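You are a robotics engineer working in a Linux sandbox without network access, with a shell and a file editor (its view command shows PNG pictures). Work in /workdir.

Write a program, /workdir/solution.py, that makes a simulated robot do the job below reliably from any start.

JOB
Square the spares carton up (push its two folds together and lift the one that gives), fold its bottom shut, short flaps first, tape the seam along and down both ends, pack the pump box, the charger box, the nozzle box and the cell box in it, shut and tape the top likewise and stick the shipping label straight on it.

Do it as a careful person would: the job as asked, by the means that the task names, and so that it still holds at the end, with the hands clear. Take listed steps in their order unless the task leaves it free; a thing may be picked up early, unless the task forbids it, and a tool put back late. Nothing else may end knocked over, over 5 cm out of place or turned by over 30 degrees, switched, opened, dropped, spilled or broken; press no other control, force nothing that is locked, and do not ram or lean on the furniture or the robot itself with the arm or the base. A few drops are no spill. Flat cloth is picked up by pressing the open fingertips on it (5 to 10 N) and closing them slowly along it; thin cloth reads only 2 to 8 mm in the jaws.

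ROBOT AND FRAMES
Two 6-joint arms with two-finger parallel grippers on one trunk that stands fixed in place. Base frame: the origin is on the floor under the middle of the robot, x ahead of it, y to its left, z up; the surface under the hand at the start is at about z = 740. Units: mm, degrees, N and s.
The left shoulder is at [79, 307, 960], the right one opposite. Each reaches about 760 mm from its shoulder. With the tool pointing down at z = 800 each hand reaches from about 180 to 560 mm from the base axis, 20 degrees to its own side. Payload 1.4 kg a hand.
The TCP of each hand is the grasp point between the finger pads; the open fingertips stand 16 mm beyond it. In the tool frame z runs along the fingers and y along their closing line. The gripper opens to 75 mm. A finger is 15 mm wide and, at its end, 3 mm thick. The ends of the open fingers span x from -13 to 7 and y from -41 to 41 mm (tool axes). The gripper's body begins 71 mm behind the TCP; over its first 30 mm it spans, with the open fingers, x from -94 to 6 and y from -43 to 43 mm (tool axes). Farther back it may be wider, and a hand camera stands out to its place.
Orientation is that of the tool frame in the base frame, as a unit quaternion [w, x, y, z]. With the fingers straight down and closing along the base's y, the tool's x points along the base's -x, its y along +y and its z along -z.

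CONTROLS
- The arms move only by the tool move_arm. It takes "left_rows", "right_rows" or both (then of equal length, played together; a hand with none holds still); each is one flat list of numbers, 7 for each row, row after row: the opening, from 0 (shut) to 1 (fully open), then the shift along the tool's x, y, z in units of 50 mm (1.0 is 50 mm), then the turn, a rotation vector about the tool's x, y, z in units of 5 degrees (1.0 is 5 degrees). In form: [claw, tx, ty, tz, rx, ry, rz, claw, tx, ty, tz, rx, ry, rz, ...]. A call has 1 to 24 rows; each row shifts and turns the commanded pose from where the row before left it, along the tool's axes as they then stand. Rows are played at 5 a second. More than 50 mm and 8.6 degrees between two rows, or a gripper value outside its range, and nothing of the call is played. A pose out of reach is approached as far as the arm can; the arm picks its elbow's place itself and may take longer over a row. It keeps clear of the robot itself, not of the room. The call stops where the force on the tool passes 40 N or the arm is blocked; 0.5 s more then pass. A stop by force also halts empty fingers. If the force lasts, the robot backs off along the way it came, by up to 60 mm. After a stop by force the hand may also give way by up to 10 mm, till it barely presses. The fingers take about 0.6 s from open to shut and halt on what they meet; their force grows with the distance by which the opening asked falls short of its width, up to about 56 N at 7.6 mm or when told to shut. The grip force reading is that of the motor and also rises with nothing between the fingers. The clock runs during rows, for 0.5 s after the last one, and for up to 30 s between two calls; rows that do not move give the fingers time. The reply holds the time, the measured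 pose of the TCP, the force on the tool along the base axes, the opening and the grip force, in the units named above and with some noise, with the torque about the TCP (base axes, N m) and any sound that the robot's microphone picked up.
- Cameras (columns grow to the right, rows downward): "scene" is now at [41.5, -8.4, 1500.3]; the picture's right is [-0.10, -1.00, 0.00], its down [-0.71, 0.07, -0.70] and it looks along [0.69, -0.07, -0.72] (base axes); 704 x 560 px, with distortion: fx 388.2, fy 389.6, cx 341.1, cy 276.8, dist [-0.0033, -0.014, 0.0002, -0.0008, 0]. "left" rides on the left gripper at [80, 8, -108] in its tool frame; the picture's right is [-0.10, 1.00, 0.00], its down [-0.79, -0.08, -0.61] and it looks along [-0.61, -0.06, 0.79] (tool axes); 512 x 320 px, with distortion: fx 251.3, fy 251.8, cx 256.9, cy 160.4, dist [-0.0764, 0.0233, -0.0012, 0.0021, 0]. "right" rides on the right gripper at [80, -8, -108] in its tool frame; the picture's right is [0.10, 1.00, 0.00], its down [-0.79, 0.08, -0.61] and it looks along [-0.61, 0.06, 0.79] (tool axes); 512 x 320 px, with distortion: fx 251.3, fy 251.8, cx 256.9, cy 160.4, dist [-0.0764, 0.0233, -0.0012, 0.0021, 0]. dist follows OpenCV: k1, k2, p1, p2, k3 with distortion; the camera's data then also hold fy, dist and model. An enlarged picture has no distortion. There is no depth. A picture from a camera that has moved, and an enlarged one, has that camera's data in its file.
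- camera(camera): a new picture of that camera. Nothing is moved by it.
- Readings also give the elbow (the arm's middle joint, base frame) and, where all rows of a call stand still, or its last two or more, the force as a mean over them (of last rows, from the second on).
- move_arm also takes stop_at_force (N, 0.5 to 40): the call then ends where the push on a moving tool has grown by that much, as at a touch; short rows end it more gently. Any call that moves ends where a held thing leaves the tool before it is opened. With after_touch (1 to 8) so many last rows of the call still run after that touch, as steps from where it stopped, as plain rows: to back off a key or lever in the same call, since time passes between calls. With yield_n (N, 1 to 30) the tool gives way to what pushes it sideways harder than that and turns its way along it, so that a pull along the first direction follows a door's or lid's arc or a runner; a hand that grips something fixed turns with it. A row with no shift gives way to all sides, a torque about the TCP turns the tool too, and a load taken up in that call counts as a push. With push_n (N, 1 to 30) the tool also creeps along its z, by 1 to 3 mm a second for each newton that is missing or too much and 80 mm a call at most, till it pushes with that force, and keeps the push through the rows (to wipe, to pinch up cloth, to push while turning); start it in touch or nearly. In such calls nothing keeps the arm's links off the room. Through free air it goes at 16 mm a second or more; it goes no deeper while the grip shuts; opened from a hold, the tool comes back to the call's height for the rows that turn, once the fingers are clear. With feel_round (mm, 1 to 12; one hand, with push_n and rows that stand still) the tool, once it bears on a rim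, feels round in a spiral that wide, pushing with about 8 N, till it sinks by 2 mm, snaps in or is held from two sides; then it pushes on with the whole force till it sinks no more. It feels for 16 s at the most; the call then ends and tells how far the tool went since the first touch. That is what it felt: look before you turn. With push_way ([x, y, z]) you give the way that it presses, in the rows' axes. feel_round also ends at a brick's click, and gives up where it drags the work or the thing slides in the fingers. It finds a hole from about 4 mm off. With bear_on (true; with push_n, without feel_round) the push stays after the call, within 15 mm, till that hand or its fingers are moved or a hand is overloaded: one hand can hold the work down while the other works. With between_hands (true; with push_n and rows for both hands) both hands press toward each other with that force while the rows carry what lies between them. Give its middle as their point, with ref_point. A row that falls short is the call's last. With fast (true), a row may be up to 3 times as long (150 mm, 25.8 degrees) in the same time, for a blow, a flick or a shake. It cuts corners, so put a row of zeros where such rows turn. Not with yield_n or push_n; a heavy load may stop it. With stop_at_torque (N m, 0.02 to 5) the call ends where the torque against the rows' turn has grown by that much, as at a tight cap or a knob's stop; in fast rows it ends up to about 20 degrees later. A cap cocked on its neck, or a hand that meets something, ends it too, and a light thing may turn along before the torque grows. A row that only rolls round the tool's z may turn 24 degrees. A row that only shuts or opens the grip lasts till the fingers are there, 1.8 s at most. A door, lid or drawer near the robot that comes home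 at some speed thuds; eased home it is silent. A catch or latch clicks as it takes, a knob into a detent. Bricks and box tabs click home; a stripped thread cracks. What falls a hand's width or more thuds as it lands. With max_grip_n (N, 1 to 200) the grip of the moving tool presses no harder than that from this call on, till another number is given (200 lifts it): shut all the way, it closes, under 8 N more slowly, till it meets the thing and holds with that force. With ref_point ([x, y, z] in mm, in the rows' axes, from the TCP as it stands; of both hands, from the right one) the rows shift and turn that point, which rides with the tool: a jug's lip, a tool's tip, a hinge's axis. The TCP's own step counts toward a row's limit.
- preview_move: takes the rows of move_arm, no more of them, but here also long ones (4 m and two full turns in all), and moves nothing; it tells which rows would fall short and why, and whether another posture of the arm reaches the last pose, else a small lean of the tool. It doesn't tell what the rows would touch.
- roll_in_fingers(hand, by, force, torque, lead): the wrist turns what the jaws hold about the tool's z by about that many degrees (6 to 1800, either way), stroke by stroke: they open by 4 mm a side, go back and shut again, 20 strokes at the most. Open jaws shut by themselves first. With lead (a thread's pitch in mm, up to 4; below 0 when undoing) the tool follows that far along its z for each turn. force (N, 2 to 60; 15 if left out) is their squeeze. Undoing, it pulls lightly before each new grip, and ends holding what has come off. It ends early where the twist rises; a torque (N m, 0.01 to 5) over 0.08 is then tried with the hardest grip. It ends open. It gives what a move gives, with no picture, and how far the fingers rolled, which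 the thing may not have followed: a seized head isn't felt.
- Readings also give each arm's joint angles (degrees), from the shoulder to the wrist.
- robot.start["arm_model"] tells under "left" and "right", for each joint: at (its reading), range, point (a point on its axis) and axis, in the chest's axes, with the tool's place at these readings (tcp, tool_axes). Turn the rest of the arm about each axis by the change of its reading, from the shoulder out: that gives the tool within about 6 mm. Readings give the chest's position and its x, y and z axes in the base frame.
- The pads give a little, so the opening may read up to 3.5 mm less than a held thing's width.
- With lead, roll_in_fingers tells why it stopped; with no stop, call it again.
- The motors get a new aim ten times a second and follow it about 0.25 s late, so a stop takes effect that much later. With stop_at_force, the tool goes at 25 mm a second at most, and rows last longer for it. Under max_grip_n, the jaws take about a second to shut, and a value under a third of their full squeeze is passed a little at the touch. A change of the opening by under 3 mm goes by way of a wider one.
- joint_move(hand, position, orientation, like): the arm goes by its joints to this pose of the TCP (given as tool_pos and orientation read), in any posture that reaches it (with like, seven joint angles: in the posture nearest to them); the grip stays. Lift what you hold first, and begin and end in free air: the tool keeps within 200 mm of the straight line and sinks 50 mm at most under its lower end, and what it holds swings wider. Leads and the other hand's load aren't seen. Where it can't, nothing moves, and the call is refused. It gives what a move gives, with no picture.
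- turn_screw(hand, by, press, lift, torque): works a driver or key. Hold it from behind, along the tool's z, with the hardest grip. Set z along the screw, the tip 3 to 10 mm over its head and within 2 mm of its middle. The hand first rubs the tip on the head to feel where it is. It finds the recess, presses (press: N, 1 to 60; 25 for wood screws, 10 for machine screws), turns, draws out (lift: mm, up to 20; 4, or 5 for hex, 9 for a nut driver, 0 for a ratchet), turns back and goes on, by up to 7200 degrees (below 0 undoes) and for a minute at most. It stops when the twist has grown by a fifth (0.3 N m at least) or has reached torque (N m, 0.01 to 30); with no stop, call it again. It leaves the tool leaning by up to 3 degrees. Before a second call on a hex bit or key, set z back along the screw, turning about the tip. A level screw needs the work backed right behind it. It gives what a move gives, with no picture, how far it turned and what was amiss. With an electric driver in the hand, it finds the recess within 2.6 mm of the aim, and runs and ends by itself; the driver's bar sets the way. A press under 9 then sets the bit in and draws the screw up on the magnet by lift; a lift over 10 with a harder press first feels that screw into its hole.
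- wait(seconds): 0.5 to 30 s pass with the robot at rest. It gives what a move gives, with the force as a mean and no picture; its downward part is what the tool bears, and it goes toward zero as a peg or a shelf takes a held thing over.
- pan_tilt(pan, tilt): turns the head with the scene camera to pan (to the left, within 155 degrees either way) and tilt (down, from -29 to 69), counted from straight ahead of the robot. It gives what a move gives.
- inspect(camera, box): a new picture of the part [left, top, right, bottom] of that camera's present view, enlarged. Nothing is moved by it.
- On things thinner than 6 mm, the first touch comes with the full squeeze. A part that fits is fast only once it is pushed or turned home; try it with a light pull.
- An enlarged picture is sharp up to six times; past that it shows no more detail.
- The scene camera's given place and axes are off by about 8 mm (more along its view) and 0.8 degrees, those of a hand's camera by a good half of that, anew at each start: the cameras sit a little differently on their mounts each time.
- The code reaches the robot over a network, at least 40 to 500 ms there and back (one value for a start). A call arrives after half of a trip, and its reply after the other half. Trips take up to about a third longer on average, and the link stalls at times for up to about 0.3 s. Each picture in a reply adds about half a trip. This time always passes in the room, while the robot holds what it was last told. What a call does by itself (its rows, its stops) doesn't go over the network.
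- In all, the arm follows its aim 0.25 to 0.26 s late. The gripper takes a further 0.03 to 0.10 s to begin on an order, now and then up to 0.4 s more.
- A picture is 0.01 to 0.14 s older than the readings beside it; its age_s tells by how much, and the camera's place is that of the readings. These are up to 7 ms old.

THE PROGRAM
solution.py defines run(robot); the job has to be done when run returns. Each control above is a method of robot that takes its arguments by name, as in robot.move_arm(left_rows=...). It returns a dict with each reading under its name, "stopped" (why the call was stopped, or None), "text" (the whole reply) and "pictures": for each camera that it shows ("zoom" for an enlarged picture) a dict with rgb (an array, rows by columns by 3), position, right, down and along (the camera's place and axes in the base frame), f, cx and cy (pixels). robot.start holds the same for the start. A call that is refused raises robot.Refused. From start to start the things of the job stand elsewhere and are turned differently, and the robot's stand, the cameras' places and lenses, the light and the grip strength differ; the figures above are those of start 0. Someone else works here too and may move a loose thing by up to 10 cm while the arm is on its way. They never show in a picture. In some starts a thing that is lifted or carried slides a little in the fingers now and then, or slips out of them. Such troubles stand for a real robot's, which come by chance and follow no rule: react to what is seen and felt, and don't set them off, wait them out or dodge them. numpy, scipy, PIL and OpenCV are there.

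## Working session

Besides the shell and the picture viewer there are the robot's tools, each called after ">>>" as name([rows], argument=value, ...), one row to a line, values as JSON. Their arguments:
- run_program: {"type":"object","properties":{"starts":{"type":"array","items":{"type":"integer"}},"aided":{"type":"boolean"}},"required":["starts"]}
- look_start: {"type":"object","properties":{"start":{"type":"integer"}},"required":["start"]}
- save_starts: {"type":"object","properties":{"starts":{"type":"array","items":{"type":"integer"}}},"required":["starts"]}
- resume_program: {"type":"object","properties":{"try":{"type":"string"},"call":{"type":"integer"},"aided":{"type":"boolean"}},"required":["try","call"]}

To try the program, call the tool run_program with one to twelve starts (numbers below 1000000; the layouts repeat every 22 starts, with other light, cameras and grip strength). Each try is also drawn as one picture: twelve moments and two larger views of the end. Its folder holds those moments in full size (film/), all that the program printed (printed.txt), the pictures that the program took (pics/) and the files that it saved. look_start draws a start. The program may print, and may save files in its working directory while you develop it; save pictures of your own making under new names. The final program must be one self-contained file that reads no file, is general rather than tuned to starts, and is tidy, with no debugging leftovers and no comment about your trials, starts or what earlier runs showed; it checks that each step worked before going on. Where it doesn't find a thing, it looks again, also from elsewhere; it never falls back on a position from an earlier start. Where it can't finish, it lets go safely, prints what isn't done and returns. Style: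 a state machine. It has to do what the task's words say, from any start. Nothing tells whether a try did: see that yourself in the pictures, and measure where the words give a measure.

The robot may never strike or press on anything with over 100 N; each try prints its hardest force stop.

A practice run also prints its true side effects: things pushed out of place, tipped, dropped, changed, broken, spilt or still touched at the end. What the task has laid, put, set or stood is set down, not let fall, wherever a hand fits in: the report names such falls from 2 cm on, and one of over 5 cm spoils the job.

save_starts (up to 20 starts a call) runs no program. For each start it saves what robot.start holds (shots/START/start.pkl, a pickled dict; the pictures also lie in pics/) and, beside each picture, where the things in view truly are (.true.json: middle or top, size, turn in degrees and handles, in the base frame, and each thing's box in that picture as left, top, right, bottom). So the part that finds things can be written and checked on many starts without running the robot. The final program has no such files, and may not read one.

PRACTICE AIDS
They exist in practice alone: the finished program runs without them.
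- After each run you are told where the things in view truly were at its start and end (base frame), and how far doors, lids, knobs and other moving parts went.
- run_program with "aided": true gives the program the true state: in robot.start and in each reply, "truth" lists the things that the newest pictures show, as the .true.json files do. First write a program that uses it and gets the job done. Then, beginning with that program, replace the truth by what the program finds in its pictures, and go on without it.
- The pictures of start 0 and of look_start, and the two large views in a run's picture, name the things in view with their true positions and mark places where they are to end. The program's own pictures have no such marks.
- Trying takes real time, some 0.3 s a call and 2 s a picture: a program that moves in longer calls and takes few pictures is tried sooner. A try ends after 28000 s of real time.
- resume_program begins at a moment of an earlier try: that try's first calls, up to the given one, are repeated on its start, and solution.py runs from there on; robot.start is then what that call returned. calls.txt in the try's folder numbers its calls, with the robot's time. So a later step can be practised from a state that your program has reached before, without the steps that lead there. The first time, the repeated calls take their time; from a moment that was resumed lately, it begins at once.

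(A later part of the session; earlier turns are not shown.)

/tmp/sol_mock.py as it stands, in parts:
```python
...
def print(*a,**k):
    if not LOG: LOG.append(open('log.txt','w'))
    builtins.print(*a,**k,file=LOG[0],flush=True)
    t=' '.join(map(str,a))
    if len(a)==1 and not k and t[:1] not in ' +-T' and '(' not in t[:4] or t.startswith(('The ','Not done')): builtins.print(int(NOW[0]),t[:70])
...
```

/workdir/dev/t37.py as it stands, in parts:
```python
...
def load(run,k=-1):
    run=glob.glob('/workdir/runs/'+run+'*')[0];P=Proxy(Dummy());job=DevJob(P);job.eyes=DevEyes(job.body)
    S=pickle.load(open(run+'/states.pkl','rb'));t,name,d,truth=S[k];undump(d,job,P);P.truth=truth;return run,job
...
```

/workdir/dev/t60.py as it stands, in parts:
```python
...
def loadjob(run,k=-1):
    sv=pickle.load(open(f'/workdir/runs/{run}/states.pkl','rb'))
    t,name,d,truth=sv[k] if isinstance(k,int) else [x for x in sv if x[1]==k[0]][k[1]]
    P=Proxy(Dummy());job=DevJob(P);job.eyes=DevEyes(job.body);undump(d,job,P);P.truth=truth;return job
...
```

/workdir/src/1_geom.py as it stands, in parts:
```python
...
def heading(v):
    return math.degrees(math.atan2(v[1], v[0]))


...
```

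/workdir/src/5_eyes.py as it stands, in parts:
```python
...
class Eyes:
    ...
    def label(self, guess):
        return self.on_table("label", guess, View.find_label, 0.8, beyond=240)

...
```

```bash
cd /workdir; export OMP_NUM_THREADS=1 OPENBLAS_NUM_THREADS=1; cat > dev/t73.py <<'E'
exec(open('/workdir/dev/t60.py').read().split("\nif __name__")[0])
import builtins,glob,re;pr=builtins.print
import sys
run=sys.argv[1];sv=pickle.load(open(f'/workdir/runs/{run}/states.pkl','rb'));last={}
for t,name,d,truth in sv:
    for n in ('pump','charger','nozzle','cell'):
        b=truth.get(n+' box')
        if b and (n not in last or np.abs(np.r_[b['centre'],b['yaw']]-last[n]).max()>2):
            last[n]=np.r_[b['centre'],b['yaw']];pr(int(t),name,n,last[n],b.get('tilt'),b.get('size'))
j=loadjob(run,('square',0));pr(j.leaflet,j.table,j.label.centre,heading(j.label.axes[:,0]))
E
python3 dev/t73.py 085_start6; python3 dev/t73.py 085_start4; grep -c inspect runs/085_start6/calls.txt;  awk '$4=="inspect"{n++; if($2>1370&&$2<1460)print n,$0}' runs/085_start6/calls.txt | head -40 | paste -sd' '; grep -n "def find_box" -A22 src/5_eyes.py
```

```text
0 start pump [439.  80. 757.  39.] 0 [105.0, 36.0, 34.0]
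0 start charger [633. 194. 757. -26.] 0 [85.0, 46.0, 34.0]
0 start nozzle [587.  93. 754.  65.] 0 [70.0, 44.0, 28.0]
0 start cell [483. 203. 751.  35.] 0 [60.0, 36.0, 22.0]
1162 pack pump [415.  80. 757. -29.] 0 [105.0, 36.0, 34.0]
1213 centre_pump pump [ 448. -146.  764.  -88.] 0 [105.0, 36.0, 34.0]
1253 pack pump [ 493. -145.  764.  -88.] 0 [105.0, 36.0, 34.0]
1285 pack charger [413.  80. 757. -30.] 0 [85.0, 46.0, 34.0]
1336 make_room charger [ 414. -150.  764.  -88.] 0 [85.0, 46.0, 34.0]
1375 pack pump [ 504. -144.  764.  -87.] 0 [105.0, 36.0, 34.0]
1375 pack charger [ 383. -151.  764.  -87.] 0 [85.0, 46.0, 34.0]
1403 pack nozzle [555. 108. 762.  67.] 90 [70.0, 44.0, 28.0]
1484 pack cell [576. 197. 751. -29.] 0 [60.0, 36.0, 22.0]
(np.float64(669.4815488249166), np.float64(-179.8376627400196), np.float64(-0.7760959780224899)) [[ 337.5 -647.8]
 [ 669.5  274.2]] [738.8 173.3 815. ] -7.300135545453714
0 start pump [272.  39. 757. -68.] 0 [105.0, 36.0, 34.0]
0 start charger [419. 122. 757. -94.] 0 [85.0, 46.0, 34.0]
0 start nozzle [417.  27. 754.  23.] 0 [70.0, 44.0, 28.0]
0 start cell [304. 132. 751.   8.] 0 [60.0, 36.0, 22.0]
535 square pump [269.  68. 757. -75.] 0 [105.0, 36.0, 34.0]
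535 square charger [418. 125. 757. -92.] 0 [85.0, 46.0, 34.0]
535 square nozzle [420.  59. 754.   2.] 0 [70.0, 44.0, 28.0]
574 square pump [264.  95. 757. -71.] 0 [105.0, 36.0, 34.0]
574 square charger [413. 143. 757. -85.] 0 [85.0, 46.0, 34.0]
574 square nozzle [420.  78. 754.   7.] 0 [70.0, 44.0, 28.0]
667 square nozzle [427.  75. 764.   2.] 83 [70.0, 44.0, 28.0]
723 square pump [263.  98. 757. -72.] 0 [105.0, 36.0, 34.0]
818 square charger [412. 148. 757. -87.] 0 [85.0, 46.0, 34.0]
818 square nozzle [423.  88. 762.  -3.] 90 [70.0, 44.0, 28.0]
(np.float64(533.5048267595488), np.float64(-224.30109569960783), np.float64(-1.512903158805616)) [[ 191.5 -690.3]
 [ 533.5  229.7]] [606.1 109.  815. ] -22.58086064056459
233
193 726 1375.6 s inspect 194 727 1375.8 s inspect 195 728 1376.6 s inspect 196 731 1383.9 s inspect 197 741 1403.3 s inspect 198 742 1403.6 s inspect 199 743 1404.0 s inspect 200 744 1404.2 s inspect 201 745 1404.8 s inspect 202 748 1411.6 s inspect 203 757 1429.8 s inspect 204 758 1430.1 s inspect 205 759 1430.3 s inspect 206 760 1431.0 s inspect 207 763 1437.9 s inspect 208 772 1455.8 s inspect 209 773 1456.2 s inspect 210 774 1456.3 s inspect 211 775 1457.1 s inspect
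189:    def find_box(self, name, floor=TABLE_Z):
190-        """A box is its own colour and whatever else near that is not brown: its white stripe and its print."""
191-        colour = (self.coloured(name) * self.clear > 0).astype(np.uint8)
192-        others = np.max([self.coloured(other) for other in COLOURS if other not in (name, "tape")], 0)
193-        weights = np.minimum(soft(np.hypot(self.red - 0.19, 0.8 * (self.blue + 0.35)), 0.17, 0.05), -others)
194-        weights = (np.minimum(self.filled(weights), 0.7) + np.float32(0.3) * colour) * self.clear
195-
196-        def score(x, y, yaw):
197-            return self.cover(weights, [box_corners(box_block(name, x, y, yaw, floor))])
198-
199-        starts = [(*(place + yawed(yaw)[:2, 1] * aside), yaw) for place in self.blobs(colour, floor + 25)
200-                  for yaw in range(0, 180, 20) for aside in (-10, 0, 10)]
201-        if not starts:
202-            return None, -1
203-        box = box_block(name, *best_of(score, starts, (8, 8, 12))[0], floor)
204-        return box, min(self.share(weights, [box_corners(box)]), 3 * self.share(colour, [box_corners(box)]))
205-
206-    def find_gun(self):
207-        red = self.coloured("gun") * self.clear
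208-
209-        def score(*pose):
210-            gun = Gun(*pose)
211-            return self.cover(red, gun_red_parts(gun.centre, gun.axes))
```

```bash
cd /workdir; export OMP_NUM_THREADS=1 OPENBLAS_NUM_THREADS=1; for r in 100 102; do grep -n -B7 -A7 "has slipped" runs/085_start$r/log.txt | cut -c1-200; python3 dev/t73.py 085_start$r | head -20; done; grep -l "has slipped" runs/0[5-8]*/log.txt | paste -sd' '
```

```text
295-    load cell tcp [367.1 115.3 777.7] box-in-tool [ 2.5 -1.8  4.7] dyaw -0.8 tilt 0 F [ 0.  -0.3  2.4] 
296-== pack 1570
297-  see carton [ 411.4 -149.8] yaw 1.3 l 0 r 0 f 0 n 0 err [-1  3  0  0  0 -1  0]
298-cel(-0 1 -0)
299-    grip cell 35.4 tcp [367.  116.5 763.5] box-in-tool [ 1.3  2.1 12.5] dyaw 0.6 tilt 0 F [-0.1  0.1  0.4] 
300-  plan in r 0.91 (1,79)-(1,79)
301-  !! stop 1593.3 stopped in row 8 (right hand): the held thing left the tool; the commanded  [0.0, -0.8, -0.5] [-5.5, -7.2, -2.5]
302:pack: what a hand held has slipped from it
303-== pack 1604
304-cel(-0 2 0)
305-  see carton [ 411.2 -149.7] yaw 1.5 l 0 r 0 f 0 n 0 err [-1  3  1  0  0 -1  0]
306-cel(-0 2 0)
307-    grip cell 35.4 tcp [377.2 102.1 759.4] box-in-tool [-0.2  2.5  8.4] dyaw -1.2 tilt 0 F [-0.2  0.   0.1] 
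308-  plan in r 0.91 (1,79)-(1,79)
309-    down [-0.9 -0.4 -1.2] [-0.3 -0.  -1.2] r[ 0.2 -0.2 -1. ] [499.0, -151.0, 792.0] y-89 t90 bbf=89.9 fbf=90 lbf=89.7 lw=91.1 rbf=89.7
0 start pump [363. 169. 757. -81.] 0 [105.0, 36.0, 34.0]
0 start charger [581. 155. 757. 156.] 0 [85.0, 46.0, 34.0]
0 start nozzle [454. 225. 754.  50.] 0 [70.0, 44.0, 28.0]
0 start cell [429. 115. 751. -75.] 0 [60.0, 36.0, 22.0]
1154 stand cell [547. 252. 751. -91.] 0 [60.0, 36.0, 22.0]
1236 pack pump [388.  94. 757. -31.] 0 [105.0, 36.0, 34.0]
1288 centre_pump pump [ 425. -150.  764.  -89.] 0 [105.0, 36.0, 34.0]
1333 pack pump [ 468. -150.  764.  -89.] 0 [105.0, 36.0, 34.0]
1365 pack charger [388.  91. 757. 149.] 0 [85.0, 46.0, 34.0]
1417 make_room charger [ 390. -151.  764.   91.] 0 [85.0, 46.0, 34.0]
1459 pack pump [ 479. -150.  764.  -89.] 0 [105.0, 36.0, 34.0]
1459 pack charger [ 356. -152.  764.   91.] 0 [85.0, 46.0, 34.0]
1487 pack nozzle [395.  89. 754. -30.] 0 [70.0, 44.0, 28.0]
1538 pack charger [ 353. -153.  764.   91.] 0 [85.0, 46.0, 34.0]
1538 pack nozzle [ 419. -152.  758.  -89.] 0 [70.0, 44.0, 28.0]
1570 pack cell [367. 114. 751. -31.] 0 [60.0, 36.0, 22.0]
1604 pack cell [377. 101. 751. -26.] 0 [60.0, 36.0, 22.0]
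1655 pack cell [ 416. -148.  782.  -89.] 0 [60.0, 36.0, 22.0]
1751 crease_short pump [ 479. -154.  764.  -88.] 0 [105.0, 36.0, 34.0]
1751 crease_short charger [ 353. -158.  764.   92.] 0 [85.0, 46.0, 34.0]
283-    set nozzle tcp [ 419.2 -155.3  774.7] box-in-tool [ 4.9 -1.6 10.2] dyaw -0.5 tilt 11 F [ 0.2  0.  -1.8] 
284-== pack 1668
285-  see carton [ 415.6 -154.8] yaw 3.3 l 0 r 0 f 0 n 0 err [-3  8  0  0  0 -1 -1]
286-cel(-5 6 1)
287-  plan ferry l 0.11 (-75,89)-(72,89)
288-    grip cell 35.6 tcp [483.4 157.3 758. ] box-in-tool [-3.7  5.2  7. ] dyaw -0.2 tilt 0 F [ 0.3  0.1 -0.2] 
289-  !! stop 1691.5 stopped in row 11 (left hand): the held thing left the tool; the commanded  [4.2, -3.0, 0.2] [0.7, -0.6, -0.8]
290:pack: what a hand held has slipped from it
291-== pack 1700
292-  missing ['cell']
293-cel(-5 6 -0)
294-  see carton [ 415.9 -154.9] yaw 3.5 l 0 r 0 f 0 n 0 err [-2  8  0  0  0 -1 -1]
295-cel(-5 6 -1)
296-  plan ferry l 0.10 (-33,89)-(72,89)
297-    grip cell 35.6 tcp [460.4 149.9 754.2] box-in-tool [-6.7  3.4  3.1] dyaw -0.4 tilt 0 F [-0.1 -0.1  0.4] 
0 start pump [415.  69. 757. -79.] 0 [105.0, 36.0, 34.0]
0 start charger [602.  46. 757. 127.] 0 [85.0, 46.0, 34.0]
0 start nozzle [491.  30. 754.  74.] 0 [70.0, 44.0, 28.0]
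0 start cell [488. 152. 751.  69.] 0 [60.0, 36.0, 22.0]
375 pop_open pump [394. 172. 757.  -1.] 0 [105.0, 36.0, 34.0]
1333 pack pump [376.  90. 757. -31.] 0 [105.0, 36.0, 34.0]
1388 centre_pump pump [ 431. -158.  764.  -87.] 0 [105.0, 36.0, 34.0]
1434 pack pump [ 475. -157.  764.  -88.] 0 [105.0, 36.0, 34.0]
1472 pack charger [395.  69. 757. 149.] 0 [85.0, 46.0, 34.0]
1528 make_room charger [ 397. -160.  764.   93.] 0 [85.0, 46.0, 34.0]
1574 pack pump [ 483. -156.  764.  -87.] 0 [105.0, 36.0, 34.0]
1574 pack charger [ 362. -161.  764.   92.] 0 [85.0, 46.0, 34.0]
1611 pack nozzle [395.  70. 754. 149.] 0 [70.0, 44.0, 28.0]
1668 pack nozzle [ 424. -160.  759.   93.] 3 [70.0, 44.0, 28.0]
1700 pack cell [466. 144. 751. 102.] 0 [60.0, 36.0, 22.0]
1733 pack cell [373.  95. 751. 149.] 0 [60.0, 36.0, 22.0]
1790 pack cell [ 424. -158.  784.   93.] 3 [60.0, 36.0, 22.0]
1895 crease_short pump [ 483. -162.  764.  -86.] 0 [105.0, 36.0, 34.0]
1895 crease_short charger [ 360. -168.  764.   93.] 0 [85.0, 46.0, 34.0]
1895 crease_short nozzle [ 424. -166.  757.   93.] 0 [70.0, 44.0, 28.0]
runs/085_start100/log.txt runs/085_start102/log.txt
```

```bash
cd /workdir; for r in 103 3; do grep -n -B5 -A6 "not between" runs/085_start$r/log.txt | cut -c1-200; done
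```

```text
260-    grip nozzle 42.5 tcp [617.2   7.9 758.2] box-in-tool [-3.3  2.5  9.8] dyaw -0.4 tilt 0 F [ 1.2 -0.  -3.7] 
261-    load nozzle tcp [331.1  69.3 785.5] box-in-tool [-2.7  4.  13.5] dyaw -0.6 tilt 1 F [ 0.2 -0.1 -1.1] 
262-== pack 1413
263-  see carton [ 416.9 -188.8] yaw 3.4 l 0 r 0 f 0 n 0 err [-8  4  0  0  0  0 -1]
264-noz(-10 3 1)     grip nozzle 0.0 tcp [338.3  66.2 768.9] box-in-tool [69.6 39.2 15. ] dyaw -0.8 tilt 0 F [0.3 0.  0. ] 
265:pack: the nozzle is not between the fingers
266-== pack 1447
267-  missing ['nozzle']
268-noz(-9 3 1)   see carton [ 416.8 -188.6] yaw 3.3 l 0 r 0 f 0 n 0 err [-9  4  0  0  0  0 -1]
269-noz(-9 3 1)     grip nozzle 42.5 tcp [370.3   0.5 766. ] box-in-tool [ 9.3 -3.4 12. ] dyaw -0.2 tilt 0 F [ 0.1 -0.2 -0.3] 
270-  plan in r 1.09 (3,79)-(3,79)
271-    down [-1.8 -2.1 -4. ] [-0.5  0.7 -0.3] r[ 0.6 -0.2 -2.3] [512.0, -188.0, 792.0] y-87 t90 bbf=90 fbf=90 lbf=89.7 lw=91.8 rbf=89.7
278-    grip nozzle 42.4 tcp [485.   83.  765.2] box-in-tool [-5.1 10.5 11.9] dyaw -0.1 tilt 0 F [0.4 0.  0.4] 
279-    load nozzle tcp [371.4  99.9 784.5] box-in-tool [-8.2  7.8 12.9] dyaw -0.1 tilt 0 F [-0.1  0.5  2.2] 
280-== pack 1690
281-  see carton [ 415.2 -153.9] yaw -0.8 l 0 r 0 f 0 n 0 err [-15   0  -1   0   0  -1  -1]
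282-noz(-12 -1 -0)     grip nozzle 0.0 tcp [380.5  95.3 779.4] box-in-tool [49.3  2.5 28.5] dyaw 2.1 tilt 0 F [  1.6   2.8 -10.7] 
283:pack: the nozzle is not between the fingers
284-== pack 1729
285-  missing ['nozzle']
286-noz(-13 -2 -1)   see carton [ 415.1 -153.9] yaw -0.8 l 0 r 0 f 0 n 0 err [-15   0  -1   0   0  -1  -1]
287-noz(-13 -2 -1)     grip nozzle 42.5 tcp [410.   64.4 768.5] box-in-tool [10.6 -7.7 14.5] dyaw 0.2 tilt 0 F [ 0.  -0.1 -0.2] 
288-  plan in r 0.99 (0,79)-(0,79)
289-    down [ 0.  -2.3 -1.5] [-1.7  0.8 -1.6] r[ 0.4 -0.2 -1.5] [517.0, -154.0, 792.0] y-90 t90 bbf=89.9 fbf=90 lbf=89.7 lw=92 rbf=89.7
```

```bash
cd /workdir; sed -n 12,200p runs/085_start4/log.txt | cut -c1-210 | head -120
```

```text
  table [ 533.5 -224.3   -1.5] [ 191.5 -690.3  533.5  229.7] shi(-4 -3 -1)   see tube [ 343.1 -160.6] yaw 10.1 ang 0.0 err [-3  0 -1 -2]
red(-5 3 1) pum(-2 0 -1) cha(-3 -1 -0) noz(-4 -1 -1) cel(-2 0 -1)
== square 334
  see tube [ 342.9 -160.6] yaw 10.1 ang 0.0 err [-3  0 -1 -2]
== pop_open 334
  plan pop l 3.66 (-79,67)-(-79,67) r 19.60 (58,43)-(58,43)
pop_open: the gun is in the way
    grip gun 21.9 r[ 1.   0.  -1.8] [346.0, -161.0, 742.0] y-79 t0 
    load gun r[ 0.1 -0.2 -1.5] [346.0, -161.0, 742.0] y-79 t0 
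== pop_open 378
  plan pop l 3.66 (-79,67)-(-79,67) r 3.94 (55,39)-(55,39)
    table -0.1 2.5 l[ 0.2 -1.5 -3.7] r[ 0.8  1.1 -3.4] [346.0, -161.0, 742.0] y-79 t0 
    pop 0 3.0 l tip[322.6 -42.  745.9] F[ 0.3 -2.8 -1.4] lag 14/3/2 r tip[ 392.  -447.3  746.9] F[ 0.1  3.2 -0.8] lag 17/4/2 [345.0, -160.0, 742.0] y-79 t0 
    pop 0 6.0 l tip[322.2 -41.8 745.4] F[ 0.9 -5.5 -2.9] lag 29/6/5 r tip[ 391.5 -446.1  747.1] F[-0.3  6.  -0.8] lag 34/9/5 [345.0, -160.0, 742.0] y-79 t0 
    pop 0 9.0 l tip[322.4 -42.8 745.7] F[ 1.6 -8.4 -4.8] lag 41/8/8 r tip[ 391.3 -444.8  746.5] F[-1.2  8.6 -0.4] lag 51/13/8 [345.0, -160.0, 742.0] y-79 t0 
    pop 0 12.0 l tip[322.3 -43.8 746.1] F[  2.2 -11.3  -6.5] lag 54/11/10 r tip[ 391.  -443.7  746.5] F[-1.6 11.4 -0.3] lag 67/17/11 [345.0, -160.0, 742.0] y-79 t0 
    pop 30 12.8 l tip[322.3 -43.  745.8] F[  2.2 -11.5  -6.8] lag 53/11/11 r tip[ 389.6 -435.4  825.1] F[-2.  12.5 -1.9] lag 71/18/12 [345.0, -158.0, 765.0] y-79 t11 
    pop 36 12.5 l tip[322.2 -42.4 745.6] F[  2.  -10.5  -6.2] lag 48/10/10 r tip[ 391.1 -430.9  839.5] F[-1.9 12.3 -2.1] lag 70/18/11 [345.0, -156.0, 769.0] y-79 t13 
    pop 42 12.6 l tip[321.8 -41.1 744.8] F[ 1.8 -9.4 -5.6] lag 45/9/9 r tip[ 393.3 -426.5  854. ] F[-1.6 12.2 -2.9] lag 70/18/11 [346.0, -155.0, 773.0] y-79 t15 
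    pop 48 13.0 l tip[321.9 -40.1 744.7] F[ 1.5 -8.6 -5.1] lag 40/9/8 r tip[ 394.8 -420.2  868.3] F[-1.7 12.3 -3.7] lag 70/18/11 [346.0, -152.0, 778.0] y-78 t17 
    pop 54 13.1 l tip[321.1 -38.  744.4] F[ 1.5 -8.2 -5.1] lag 37/8/8 r tip[ 399.  -413.2  881.5] F[-1.7 12.3 -4.3] lag 72/18/11 [347.0, -149.0, 781.0] y-77 t19 
    pop 60 l tip[319.9 -32.3 742.9] F[ 0.7 -4.8 -2.9] lag 22/5/4 r tip[ 400.6 -404.3  892.2] F[-1.7  9.  -2.6] lag 55/14/9 [347.0, -142.0, 785.0] y-77 t21 
== square 443
  missing ['carton']
  see tube [ 343.  -155.8] yaw 10.9 ang 0.0 err [-3  0  0 -2]
  see tube [ 343.1 -155.4] yaw 10.8 ang 0.0 err [-3  1  0 -2]
== pop_open 443
  plan pop l 1.91 (-57,54)-(-57,54) r 8.65 (60,37)-(60,37)
pop_open: the gun is in the way
    grip gun 21.9 r[0.  0.2 0.3] [346.0, -156.0, 742.0] y-79 t0 
    load gun r[-0.6 -0.4  0.5] [346.0, -156.0, 742.0] y-79 t0 
== pop_open 478
  plan pop l 4.05 (-91,67)-(-91,67) r 5.51 (60,37)-(60,37)
    table 0.6 3.0 l[-0.  -1.4 -3.5] r[ 1.   1.4 -3.9] [346.0, -156.0, 742.0] y-79 t0 
    pop 0 3.0 l tip[322.1 -38.5 749.2] F[ 0.4 -3.4 -2.4] lag 11/3/3 r tip[ 397.4 -442.1  746.1] F[-0.4  3.  -0.1] lag 17/4/3 [346.0, -156.0, 742.0] y-79 t0 
    pop 0 6.0 l tip[323.8 -40.3 750.2] F[ 1.  -6.3 -4.3] lag 22/5/6 r tip[ 396.2 -440.2  747. ] F[-0.8  5.7 -0.3] lag 32/8/5 [345.0, -155.0, 742.0] y-79 t0 
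    pop 0 9.0 l tip[323.6 -40.7 750. ] F[ 1.5 -8.8 -5.7] lag 35/8/8 r tip[ 395.5 -439.5  746.5] F[-1.1  8.5 -0.3] lag 48/12/7 [345.0, -155.0, 742.0] y-79 t0 
    pop 0 12.0 l tip[323.3 -41.5 750.1] F[  2.  -11.6  -7.2] lag 48/11/10 r tip[ 395.3 -439.   746.6] F[-1.6 11.3 -0.4] lag 64/16/10 [345.0, -155.0, 742.0] y-79 t0 
    pop 30 -0.5 l tip[345.4 -86.  766.2] F[-0.1  0.1 -0.1] lag 4/1/0 r tip[ 361.7 -368.5  838.7] F[ 0.4 -0.5  0.1] lag 2/1/1 [330.0, -101.0, 742.0] y-81 t0 
    pop 36 l tip[330.7 -55.7 753.6] F[-0.2  1.4  0.3] lag 9/2/1 r tip[ 382.  -384.1  865.3] F[ 0.1  0.  -0.3] lag 2/0/1 [330.0, -101.0, 742.0] y-81 t0 
== square 535
  missing ['carton']
  see tube [327.3 -98.6] yaw 8.2 ang 0.0 err [-2  0 -1 -2]
  see tube [327.3 -98.4] yaw 8.3 ang 0.0 err [-2  1 -1 -2]
== pop_open 535
  plan pop l 0.85 (-48,49)-(-48,49) r 2.88 (60,52)-(60,52)
    table -1.6 1.4 l[ 2.3 -4.1 -7.2] r[ 0.8  1.2 -3.8] [329.0, -99.0, 742.0] y-81 t0 
    pop 0 3.0 l tip[317.4  50.8 741.4] F[ 10.  -21.5 -27.1] lag 40/8/8 r tip[ 381.2 -377.7  746.6] F[ 0.1  2.1 -0.7] lag 9/2/1 [328.0, -91.0, 742.0] y-82 t0 
  !! stop 562.5 stopped in row 4 (left hand): the force on the tool passed its limit at 41  [-1.7, 1.3, 1.8] [2.8, -3.5, -2.5]
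pop_open: stopped in row 4 (left hand): the force on the tool passed its limit at 41 N (the readings are from after the stop); the commanded pose is now the measured one
  !! left hand out of reach, approached as far as the arm can: row 4 (row 4: the arm would meet the robot's body; short by 8.0 mm and 1.0 degrees)
the left arm did not come clear: a pose was out of reach
== square 574
  missing ['carton']
  see tube [324.8 -75.8] yaw 5.9 ang 0.0 err [-1 -2 -1 -2]
  see tube [325.3 -74.8] yaw 5.9 ang 0.0 err [-1 -1 -1 -2]
== pop_open 574
  plan pop l 0.87 (-62,54)-(-62,54) r 1.85 (88,56)-(88,56)
    table -1.2 -0.1 l[ 1.1 -3.1 -5.6] r[ 0.1  1.  -3.1] [326.0, -74.0, 742.0] y-83 t0 
    pop 0 3.0 l tip[313.   45.7 742.7] F[ 0.3 -2.5 -0.5] lag 11/2/2 r tip[ 353.5 -362.9  744.2] F[-0.1  2.5 -0.4] lag 13/3/2 [326.0, -74.0, 742.0] y-83 t0 
    pop 0 6.0 l tip[311.8  46.1 742. ] F[ 0.6 -5.4 -2.1] lag 21/5/3 r tip[ 352.9 -361.7  744.1] F[-0.4  5.2 -0. ] lag 27/6/4 [325.0, -74.0, 742.0] y-83 t0 
    pop 0 9.0 l tip[311.9  45.2 742.4] F[ 0.7 -7.9 -3.4] lag 29/6/4 r tip[ 352.8 -360.8  744.2] F[-0.7  8.   0.1] lag 41/10/6 [325.0, -73.0, 742.0] y-83 t0 
    pop 0 12.0 l tip[311.6  45.4 742. ] F[  0.9 -10.5  -5. ] lag 38/8/5 r tip[ 352.1 -359.8  744.3] F[-1.  10.8  0.1] lag 55/13/8 [325.0, -73.0, 742.0] y-83 t0 
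    pop 30 10.5 l tip[312.1  45.2 742.2] F[  0.8 -10.2  -4.9] lag 36/8/5 r tip[ 344.3 -336.9  828.8] F[-0.2 10.3 -2. ] lag 41/10/8 [324.0, -74.0, 742.0] y-84 t0 lw=32.4
    pop 36 4.6 l tip[309.9  43.1 742.3] F[ 0.9 -8.4 -3.5] lag 32/7/5 r tip[ 340.9 -307.9  850.8] F[-0.5  4.3 -1.4] lag 14/4/3 [322.0, -78.0, 742.0] y-84 t0 lw=47.4
    pop 42 l tip[312.2  44.3 741.8] F[ 0.1 -1.   1.2] lag 10/2/2 r tip[ 346.3 -301.9  873.7] F[ 0.1  1.5 -0.4] lag 7/1/1 [325.0, -78.0, 752.0] y-83 t4 lw=45.9
== square 627
  missing ['carton']
  see tube [325.9 -75.6] yaw 6.2 ang 9.3 err [ 1  1 -1 -3]
  see tube [325.5 -75.9] yaw 6.3 ang 9.5 err [ 1  1 -1 -3]
== raise_walls 627
  plan raise r 0.01 (96,84)-(-83,66) l 1.18 (-44,49)-(-56,29)
raise_walls: the nozzle is in the way
  plan ferry l 1.68 (22,74)-(-30,74)
    grip nozzle 0.0 tcp [415.2  17.5 762.6] box-in-tool [-29.4  40.2   5.8] dyaw -29.3 tilt 83 F [ 1.2 -1.1 -8.8] 
raise_walls: the nozzle is not between the fingers
== square 667
  missing ['carton']
  see tube [327.2 -71.7] yaw 5.7 ang 0.0 err [-2  0  0 -2]
  see tube [326.9 -71.5] yaw 5.6 ang 0.0 err [-2  0  0 -2]
== pop_open 667
  plan pop l 0.77 (-41,49)-(-41,49) r 1.94 (82,51)-(82,51)
    table -1.5 0.3 l[ 2.5 -3.6 -7.8] r[ 0.1  0.8 -2.8] [329.0, -72.0, 742.0] y-84 t0 
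    pop 0 3.0 l tip[333.2  50.4 744.1] F[ 1.6 -3.6 -3.1] lag 12/2/2 r tip[ 371.  -357.9  743.7] F[-0.1  2.3  0.1] lag 12/3/2 [328.0, -71.0, 742.0] y-83 t0 
    pop 0 6.0 l tip[331.8  49.9 743.8] F[ 1.5 -6.4 -4.5] lag 23/5/3 r tip[ 370.8 -356.8  744.3] F[-0.5  5.2  0.1] lag 26/6/4 [328.0, -71.0, 742.0] y-83 t0 
    pop 0 9.0 l tip[331.9  49.5 744. ] F[ 1.8 -9.4 -6.2] lag 33/7/4 r tip[ 370.3 -356.1  744.4] F[-0.8  8.   0.2] lag 40/10/6 [328.0, -71.0, 742.0] y-83 t0 
    pop 0 12.0 l tip[331.5  48.4 744.3] F[  1.9 -12.1  -7.6] lag 43/9/6 r tip[ 370.8 -355.3  745. ] F[-1.1 11.   0.1] lag 54/13/8 [328.0, -71.0, 742.0] y-83 t0 
    pop 30 0.9 l tip[323.5  16.7 754.8] F[ 0.7 -1.1  0.8] lag 12/3/2 r tip[ 351.1 -297.5  841.4] F[ 0.2  0.8 -0.3] lag 3/0/0 [324.0, -96.0, 769.0] y-85 t13 lw=31.1
    pop 36 l tip[334.6  39.1 749.1] F[0.2 0.4 0.3] lag 1/0/0 r tip[ 363.8 -305.4  863.9] F[ 0.1  0.4 -0.3] lag 3/0/1 [326.0, -82.0, 777.0] y-84 t17 lw=22.5
== square 723
  missing ['carton']
  see tube [327.  -76.6] yaw 6.8 ang 0.5 err [ 0  0 -1 -4]
  see tube [326.9 -76.5] yaw 6.7 ang 0.6 err [ 0  0 -1 -4]
== pop_open 723
  plan pop l 0.95 (-61,54)-(-61,54) r 1.76 (96,60)-(96,60)
    table -1.2 -0.6 l[ 0.8 -2.8 -5. ] r[-0.2  0.5 -2.4] [327.0, -77.0, 742.0] y-82 t0 lw=5
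    pop 0 3.0 l tip[314.   42.9 745. ] F[ 0.5 -3.4 -2. ] lag 10/2/2 r tip[ 357.7 -362.3  744. ] F[-0.1  2.1 -0.1] lag 10/2/2 [327.0, -77.0, 742.0] y-82 t0 lw=5.2
    pop 0 6.0 l tip[312.7  42.6 743.9] F[ 0.7 -5.5 -2.7] lag 19/4/3 r tip[ 357.3 -360.6  745.7] F[-0.4  5.  -0.7] lag 24/6/4 [327.0, -77.0, 742.0] y-82 t0 lw=5.8
    pop 0 9.0 l tip[311.8  43.2 742.2] F[ 0.8 -7.6 -3.2] lag 30/6/4 r tip[ 356.2 -358.4  746.3] F[-0.7  7.6 -0.7] lag 36/9/6 [327.0, -76.0, 742.0] y-83 t0 lw=6
    pop 0 12.0 l tip[311.7  42.6 742.4] F[  1.3 -10.6  -4.8] lag 38/8/6 r tip[ 356.4 -357.8  747.6] F[-1.  10.7 -1.4] lag 50/12/8 [327.0, -76.0, 742.0] y-83 t0 lw=6.4
    pop 30 3.0 l tip[310.1  32.5 744.9] F[ 0.4 -5.1 -0.3] lag 28/6/4 r tip[ 341.7 -309.5  836.1] F[0.1 3.1 0.1] lag 12/3/3 [323.0, -88.0, 745.0] y-84 t0 lw=48.4
    pop 36 l tip[312.8  39.9 742. ] F[-0.2  0.8  3. ] lag 9/2/1 r tip[ 352.1 -313.9  861.9] F[-0.1  0.9 -0.1] lag 6/1/1 [327.0, -81.0, 762.0] y-83 t9 lw=34
== square 778
  missing ['carton']
  see tube [327.3 -78. ] yaw 6.8 ang 7.7 err [ 0  2 -1 -3]
  see tube [327.7 -79.1] yaw 6.9 ang 7.4 err [ 1  1 -1 -3]
== raise_walls 778
  plan raise r 0.03 (96,83)-(-83,66) l 1.15 (-44,49)-(-56,29)
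raise_walls: the nozzle is in the way
  plan ferry l 1.24 (22,59)-(0,59)
    grip nozzle 0.0 tcp [406.2  24.7 761.6] box-in-tool [-34.5  43.6  19. ] dyaw -24.2 tilt 90 F [-0.3  0.2 -1.4] 
raise_walls: the nozzle is not between the fingers
== square 818
  missing ['pump', 'nozzle', 'carton']
  see tube [ 330.9 -100. ] yaw 2.8 ang 0.0 err [-2  1  0 -2]
pum(-2 1 -1) noz(-2 8 -2 TILT90)   see tube [ 330.7 -100.3] yaw 2.8 ang 0.0 err [-2  1  0 -2]
== pop_open 818
  plan pop l 0.47 (-59,52)-(-59,52) r 2.58 (77,55)-(77,55)
    table -0.8 0.7 l[ 1.2 -2.9 -5.6] r[ 0.1  0.9 -3.1] [333.0, -101.0, 742.0] y-87 t0 
    pop 0 3.0 l tip[323.7  21.  742.1] F[-0.  -1.7  0.1] lag 13/2/1 r tip[ 343.5 -389.4  745.1] F[-0.   2.7 -0.3] lag 13/3/2 [333.0, -100.0, 742.0] y-86 t0 lw=2.6
```

```bash
cd /workdir; export OMP_NUM_THREADS=1 OPENBLAS_NUM_THREADS=1; cat > dev/t74.py <<'E'
import pickle,numpy as np,glob,json
np.set_printoptions(precision=1,suppress=True)
acc={}
for f in glob.glob('/workdir/shots/*/pics/*scene.true.json')+glob.glob('/workdir/shots/*/*scene.true.json'):
    T=json.load(open(f));T=T['things'] if isinstance(T,dict) else T
    t={x['name'][14:]:x for x in T if x['name'].startswith('spares carton') and 'centre' in x}
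    if '' not in t: continue
    y=np.radians(t['']['yaw']+90);ah=np.array([np.cos(y),np.sin(y),0]);al=np.array([-np.sin(y),np.cos(y),0])
    for k,v in t.items():
        d=np.array(v['centre'])-t['']['centre'];acc.setdefault(k,[]).append([d@ah,d@al,v['centre'][2],*v['size'],v.get('now',0),v.get('tilt',0)])
for k,v in sorted(acc.items()): print('%-20s'%k,len(v),np.mean(v,0))
print(t[''],t.get('left wall'))
E
python3 dev/t74.py; grep -n "pop\|table -\|table [0-9]" runs/085_start1/log.txt | cut -c1-200 | head -30
```

```text
9:== calibrate_on_table 202
16:== pop_open 335
17:  plan pop l 0.44 (-40,46)-(-40,46) r 2.12 (86,55)-(86,55)
18:    table -2.3 0.4 l[ 2.9 -4.1 -7.4] r[-0.   0.6 -2.5] [366.0, -72.0, 742.0] y-78 t0 
19:    pop 0 3.0 l tip[345.3  42.7 743.4] F[ 2.  -4.2 -3.5] lag 13/3/2 r tip[ 426.8 -360.4  744.1] F[-0.6  2.6  0. ] lag 14/3/2 [366.0, -72.0, 742.0] y-78 t0 
20:    pop 0 6.0 l tip[344.4  43.  742.5] F[ 2.5 -6.9 -4.9] lag 23/5/3 r tip[ 426.5 -359.   744.4] F[-1.3  5.3  0.1] lag 29/7/4 [365.0, -72.0, 742.0] y-78 t0 
21:    pop 0 9.0 l tip[342.2  42.1 741. ] F[ 2.5 -8.9 -5.2] lag 33/7/4 r tip[ 425.9 -357.4  744. ] F[-1.9  7.8  0.5] lag 44/10/6 [365.0, -71.0, 742.0] y-78 t0 
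22:    pop 0 12.0 l tip[341.4  41.7 740.9] F[  3.2 -11.8  -7. ] lag 43/9/5 r tip[ 425.4 -356.4  744.3] F[-2.3 10.6  0.3] lag 58/14/8 [365.0, -71.0, 742.0] y-78 t0 
23:    pop 30 11.9 l tip[342.8  42.2 741.3] F[  3.3 -11.7  -7.2] lag 41/9/5 r tip[ 430.2 -347.   821. ] F[-3.4 11.6 -0.3] lag 64/15/9 [366.0, -69.0, 764.0] y-77 t11 
24:    pop 36 11.9 l tip[342.4  42.2 741. ] F[  2.9 -10.5  -6.3] lag 38/8/5 r tip[ 430.3 -343.4  835.7] F[-3.1 11.6 -1.2] lag 63/15/9 [366.0, -68.0, 769.0] y-77 t13 
25:    pop 42 12.5 l tip[342.8  43.1 740.7] F[ 2.8 -9.6 -5.9] lag 35/7/4 r tip[ 431.9 -338.8  850. ] F[-3.1 11.9 -2.3] lag 63/15/9 [366.0, -67.0, 773.0] y-76 t15 
26:    pop 48 12.9 l tip[343.4  44.3 740.7] F[ 2.8 -9.2 -5.9] lag 32/7/4 r tip[ 434.7 -333.5  862.4] F[-3.2 12.2 -3. ] lag 65/15/9 [367.0, -65.0, 777.0] y-76 t17 
27:    pop 54 13.2 l tip[344.7  47.1 740.6] F[ 2.8 -9.2 -6.6] lag 30/6/4 r tip[ 437.4 -326.5  873. ] F[-3.6 12.3 -3.1] lag 67/16/9 [368.0, -61.0, 780.0] y-75 t19 
28:    pop 60 l tip[347.2  49.4 741.2] F[ 2.2 -5.8 -4.7] lag 17/4/2 r tip[ 438.  -321.4  883.2] F[-2.9 10.4 -2.5] lag 57/13/9 [368.0, -59.0, 783.0] y-75 t20 
33:== pop_open 413
34:  plan pop l 0.42 (-41,46)-(-41,46) r 2.20 (82,50)-(82,50)
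35:    table -2.4 0.9 l[ 2.6 -3.5 -6.4] r[ 0.   0.7 -2.7] [365.0, -69.0, 742.0] y-78 t0 
36:    pop 0 3.0 l tip[343.9  46.1 741.1] F[ 1.  -2.8 -0.8] lag 14/3/2 r tip[ 426.  -357.4  745. ] F[-0.5  2.7 -0.2] lag 14/3/2 [365.0, -69.0, 742.0] y-78 t0 
37:    pop 0 6.0 l tip[342.8  46.1 740.5] F[ 1.5 -5.4 -2.3] lag 24/5/3 r tip[ 425.9 -356.3  745.5] F[-1.3  5.4 -0.2] lag 29/7/4 [364.0, -68.0, 742.0] y-78 t0 
38:    pop 0 9.0 l tip[342.6  45.9 740.5] F[ 2.1 -8.4 -4.2] lag 34/7/4 r tip[ 425.3 -355.7  745.3] F[-1.8  8.1 -0.1] lag 44/10/6 [364.0, -68.0, 742.0] y-78 t0 
39:    pop 0 12.0 l tip[342.2  44.9 740.9] F[  2.6 -11.1  -5.8] lag 43/9/5 r tip[ 424.6 -354.4  745.4] F[-2.4 10.9  0. ] lag 58/14/8 [364.0, -68.0, 742.0] y-78 t0 
40:    pop 30 12.0 l tip[341.8  45.2 740.8] F[  2.3 -11.4  -5.9] lag 41/9/6 r tip[ 430.4 -345.   821. ] F[-3.4 11.7 -0.4] lag 64/15/9 [366.0, -66.0, 764.0] y-77 t11 
41:    pop 36 12.2 l tip[342.   45.4 741. ] F[  2.3 -10.4  -5.7] lag 37/8/5 r tip[ 430.2 -341.2  835.5] F[-3.1 11.8 -1.3] lag 63/15/9 [366.0, -65.0, 768.0] y-77 t13 
42:    pop 42 12.5 l tip[342.3  46.3 740.7] F[ 2.1 -9.5 -5.2] lag 34/8/5 r tip[ 431.5 -337.2  848.8] F[-3.2 12.  -2. ] lag 64/15/9 [366.0, -64.0, 772.0] y-76 t15 
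43:    pop 48 12.8 l tip[343.   47.2 741.1] F[ 2.4 -9.1 -5.6] lag 31/7/4 r tip[ 434.2 -330.   861.8] F[-3.5 12.1 -2.6] lag 64/15/9 [367.0, -62.0, 777.0] y-76 t17 
44:    pop 54 13.3 l tip[344.6  50.2 741. ] F[ 2.8 -9.2 -6.3] lag 30/6/4 r tip[ 437.  -322.2  874.1] F[-3.7 12.3 -3.5] lag 66/16/9 [368.0, -58.0, 780.0] y-75 t19 
45:    pop 60 l tip[346.4  53.3 740.4] F[ 1.9 -5.6 -3.9] lag 18/4/2 r tip[ 438.8 -317.1  883.7] F[-3.1 10.2 -2.6] lag 57/13/8 [368.0, -55.0, 783.0] y-75 t20 
50:== pop_open 482
51:  plan pop l 0.40 (-41,46)-(-41,46) r 1.61 (101,60)-(101,60)
52:    table -2.2 -0.5 l[ 2.6 -3.7 -6.9] r[-0.3  0.2 -2.1] [363.0, -66.0, 742.0] y-78 t0 Traceback (most recent call last):
  File "/workdir/dev/t74.py", line 10, in <module>
    d=np.array(v['centre'])-t['']['centre'];acc.setdefault(k,[]).append([d@ah,d@al,v['centre'][2],*v['size'],v.get('now',0),v.get('tilt',0)])
                                                                                                   ~^^^^^^^^
KeyError: 'size'
```

```bash
cd /workdir; export OMP_NUM_THREADS=1 OPENBLAS_NUM_THREADS=1; sed -i "s/\*v\['size'\],/*v.get('size',[0,0,0]),/" dev/t74.py; python3 dev/t74.py; python3 dev/t73.py 085_start1 | head -8;  awk '$4=="inspect"{n++; if($2>330&&$2<415)print n,$0}' runs/085_start1/calls.txt | paste -sd' '; ls runs/085_start1/film; awk '$2>335&&$2<375' runs/085_start1/calls.txt | paste -sd' '; ls -v runs/085_start1/pics | sed -n '1,400p' | grep -v json | tail -n +100 | head -60 | paste -sd' '
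```

```text
                     35 [  0.   0. 742. 240. 101.   4.   0.   0.]
back bottom flap     35 [ -93.6 -170.2  752.     0.     0.     0.     0.     0. ]
back top flap        8 [  93.9 -170.2  752.     0.     0.     0.     0.     0. ]
back wall            35 [   0.5 -170.   752.     0.     0.     0.   178.     0. ]
front bottom flap    35 [-93.8  -0.1 742.    0.    0.    0.    0.    0. ]
front top flap       35 [ 94.    0.1 742.    0.    0.    0.    0.    0. ]
left bottom flap     35 [-89.9  34.9 749.    0.    0.    0.    0.    0. ]
left top flap        35 [ 90.   35.2 749.    0.    0.    0.    0.    0. ]
left wall            35 [ -0.  35. 749.   0.   0.   0.   2.   0.]
{'name': 'spares carton', 'centre': [366.0, -72.0, 742.0], 'size': [240.0, 101.0, 4.0], 'yaw': -78.0, 'tilt': 0, 'foot_top_z': [740.0, 743.0]} {'name': 'spares carton left wall', 'centre': [358.0, -38.0, 749.0], 'moves': 'turns', 'axis': [-0.98, -0.21, 0.0], 'pivot': [377.0, -121.0, 750.0], 'now': 2.0, 'shut_open': [90.0, 0.0], 'box': [331, 301, 419, 355]}
0 start pump [389. 134. 757.  94.] 0 [105.0, 36.0, 34.0]
0 start charger [ 487.  114.  757. -169.] 0 [85.0, 46.0, 34.0]
0 start nozzle [482. 202. 754. 139.] 0 [70.0, 44.0, 28.0]
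0 start cell [303. 222. 751. 156.] 0 [60.0, 36.0, 22.0]
618 square charger [ 487.  117.  757. -171.] 0 [85.0, 46.0, 34.0]
688 square charger [ 487.  121.  757. -176.] 0 [85.0, 46.0, 34.0]
825 square pump [388. 137. 757.  94.] 0 [105.0, 36.0, 34.0]
893 square pump [387. 140. 757.  95.] 0 [105.0, 36.0, 34.0]
73 185 337.2 s inspect 74 186 338.3 s inspect 75 187 339.5 s inspect 76 188 340.8 s inspect 77 189 341.7 s inspect 78 190 342.7 s inspect 79 191 343.7 s inspect 80 192 344.5 s inspect 81 193 345.4 s inspect 82 194 346.1 s inspect 83 195 347.4 s inspect 84 198 355.3 s inspect 85 200 360.5 s inspect 86 222 413.8 s inspect 87 223 414.4 s inspect
00_0s.png
01_35s.png
02_66s.png
03_103s.png
04_154s.png
05_224s.png
06_344s.png
07_483s.png
08_628s.png
09_738s.png
10_864s.png
11_963s.png
184 335.1 s move_arm 185 337.2 s inspect 186 338.3 s inspect 187 339.5 s inspect 188 340.8 s inspect 189 341.7 s inspect 190 342.7 s inspect 191 343.7 s inspect 192 344.5 s inspect 193 345.4 s inspect 194 346.1 s inspect 195 347.4 s inspect 196 353.8 s move_arm 197 354.8 s move_arm 198 355.3 s inspect 199 360.0 s move_arm 200 360.5 s inspect 201 362.2 s move_arm 202 365.2 s move_arm 203 367.3 s move_arm 204 369.3 s move_arm 205 371.2 s move_arm 206 373.2 s move_arm
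299_zoom.png 301_zoom.png 325_zoom.png 326_zoom.png 327_zoom.png 328_zoom.png 330_zoom.png 333_zoom.png 356_zoom.png 357_zoom.png 358_zoom.png 359_zoom.png 362_zoom.png 364_zoom.png 387_zoom.png 388_zoom.png 389_zoom.png 390_zoom.png 393_zoom.png 395_zoom.png 418_zoom.png 419_zoom.png 420_zoom.png 421_zoom.png 423_zoom.png 425_zoom.png 449_zoom.png 450_zoom.png 451_zoom.png 452_zoom.png 454_zoom.png 456_zoom.png 479_zoom.png 480_zoom.png 481_zoom.png 482_zoom.png 484_zoom.png 486_zoom.png
```

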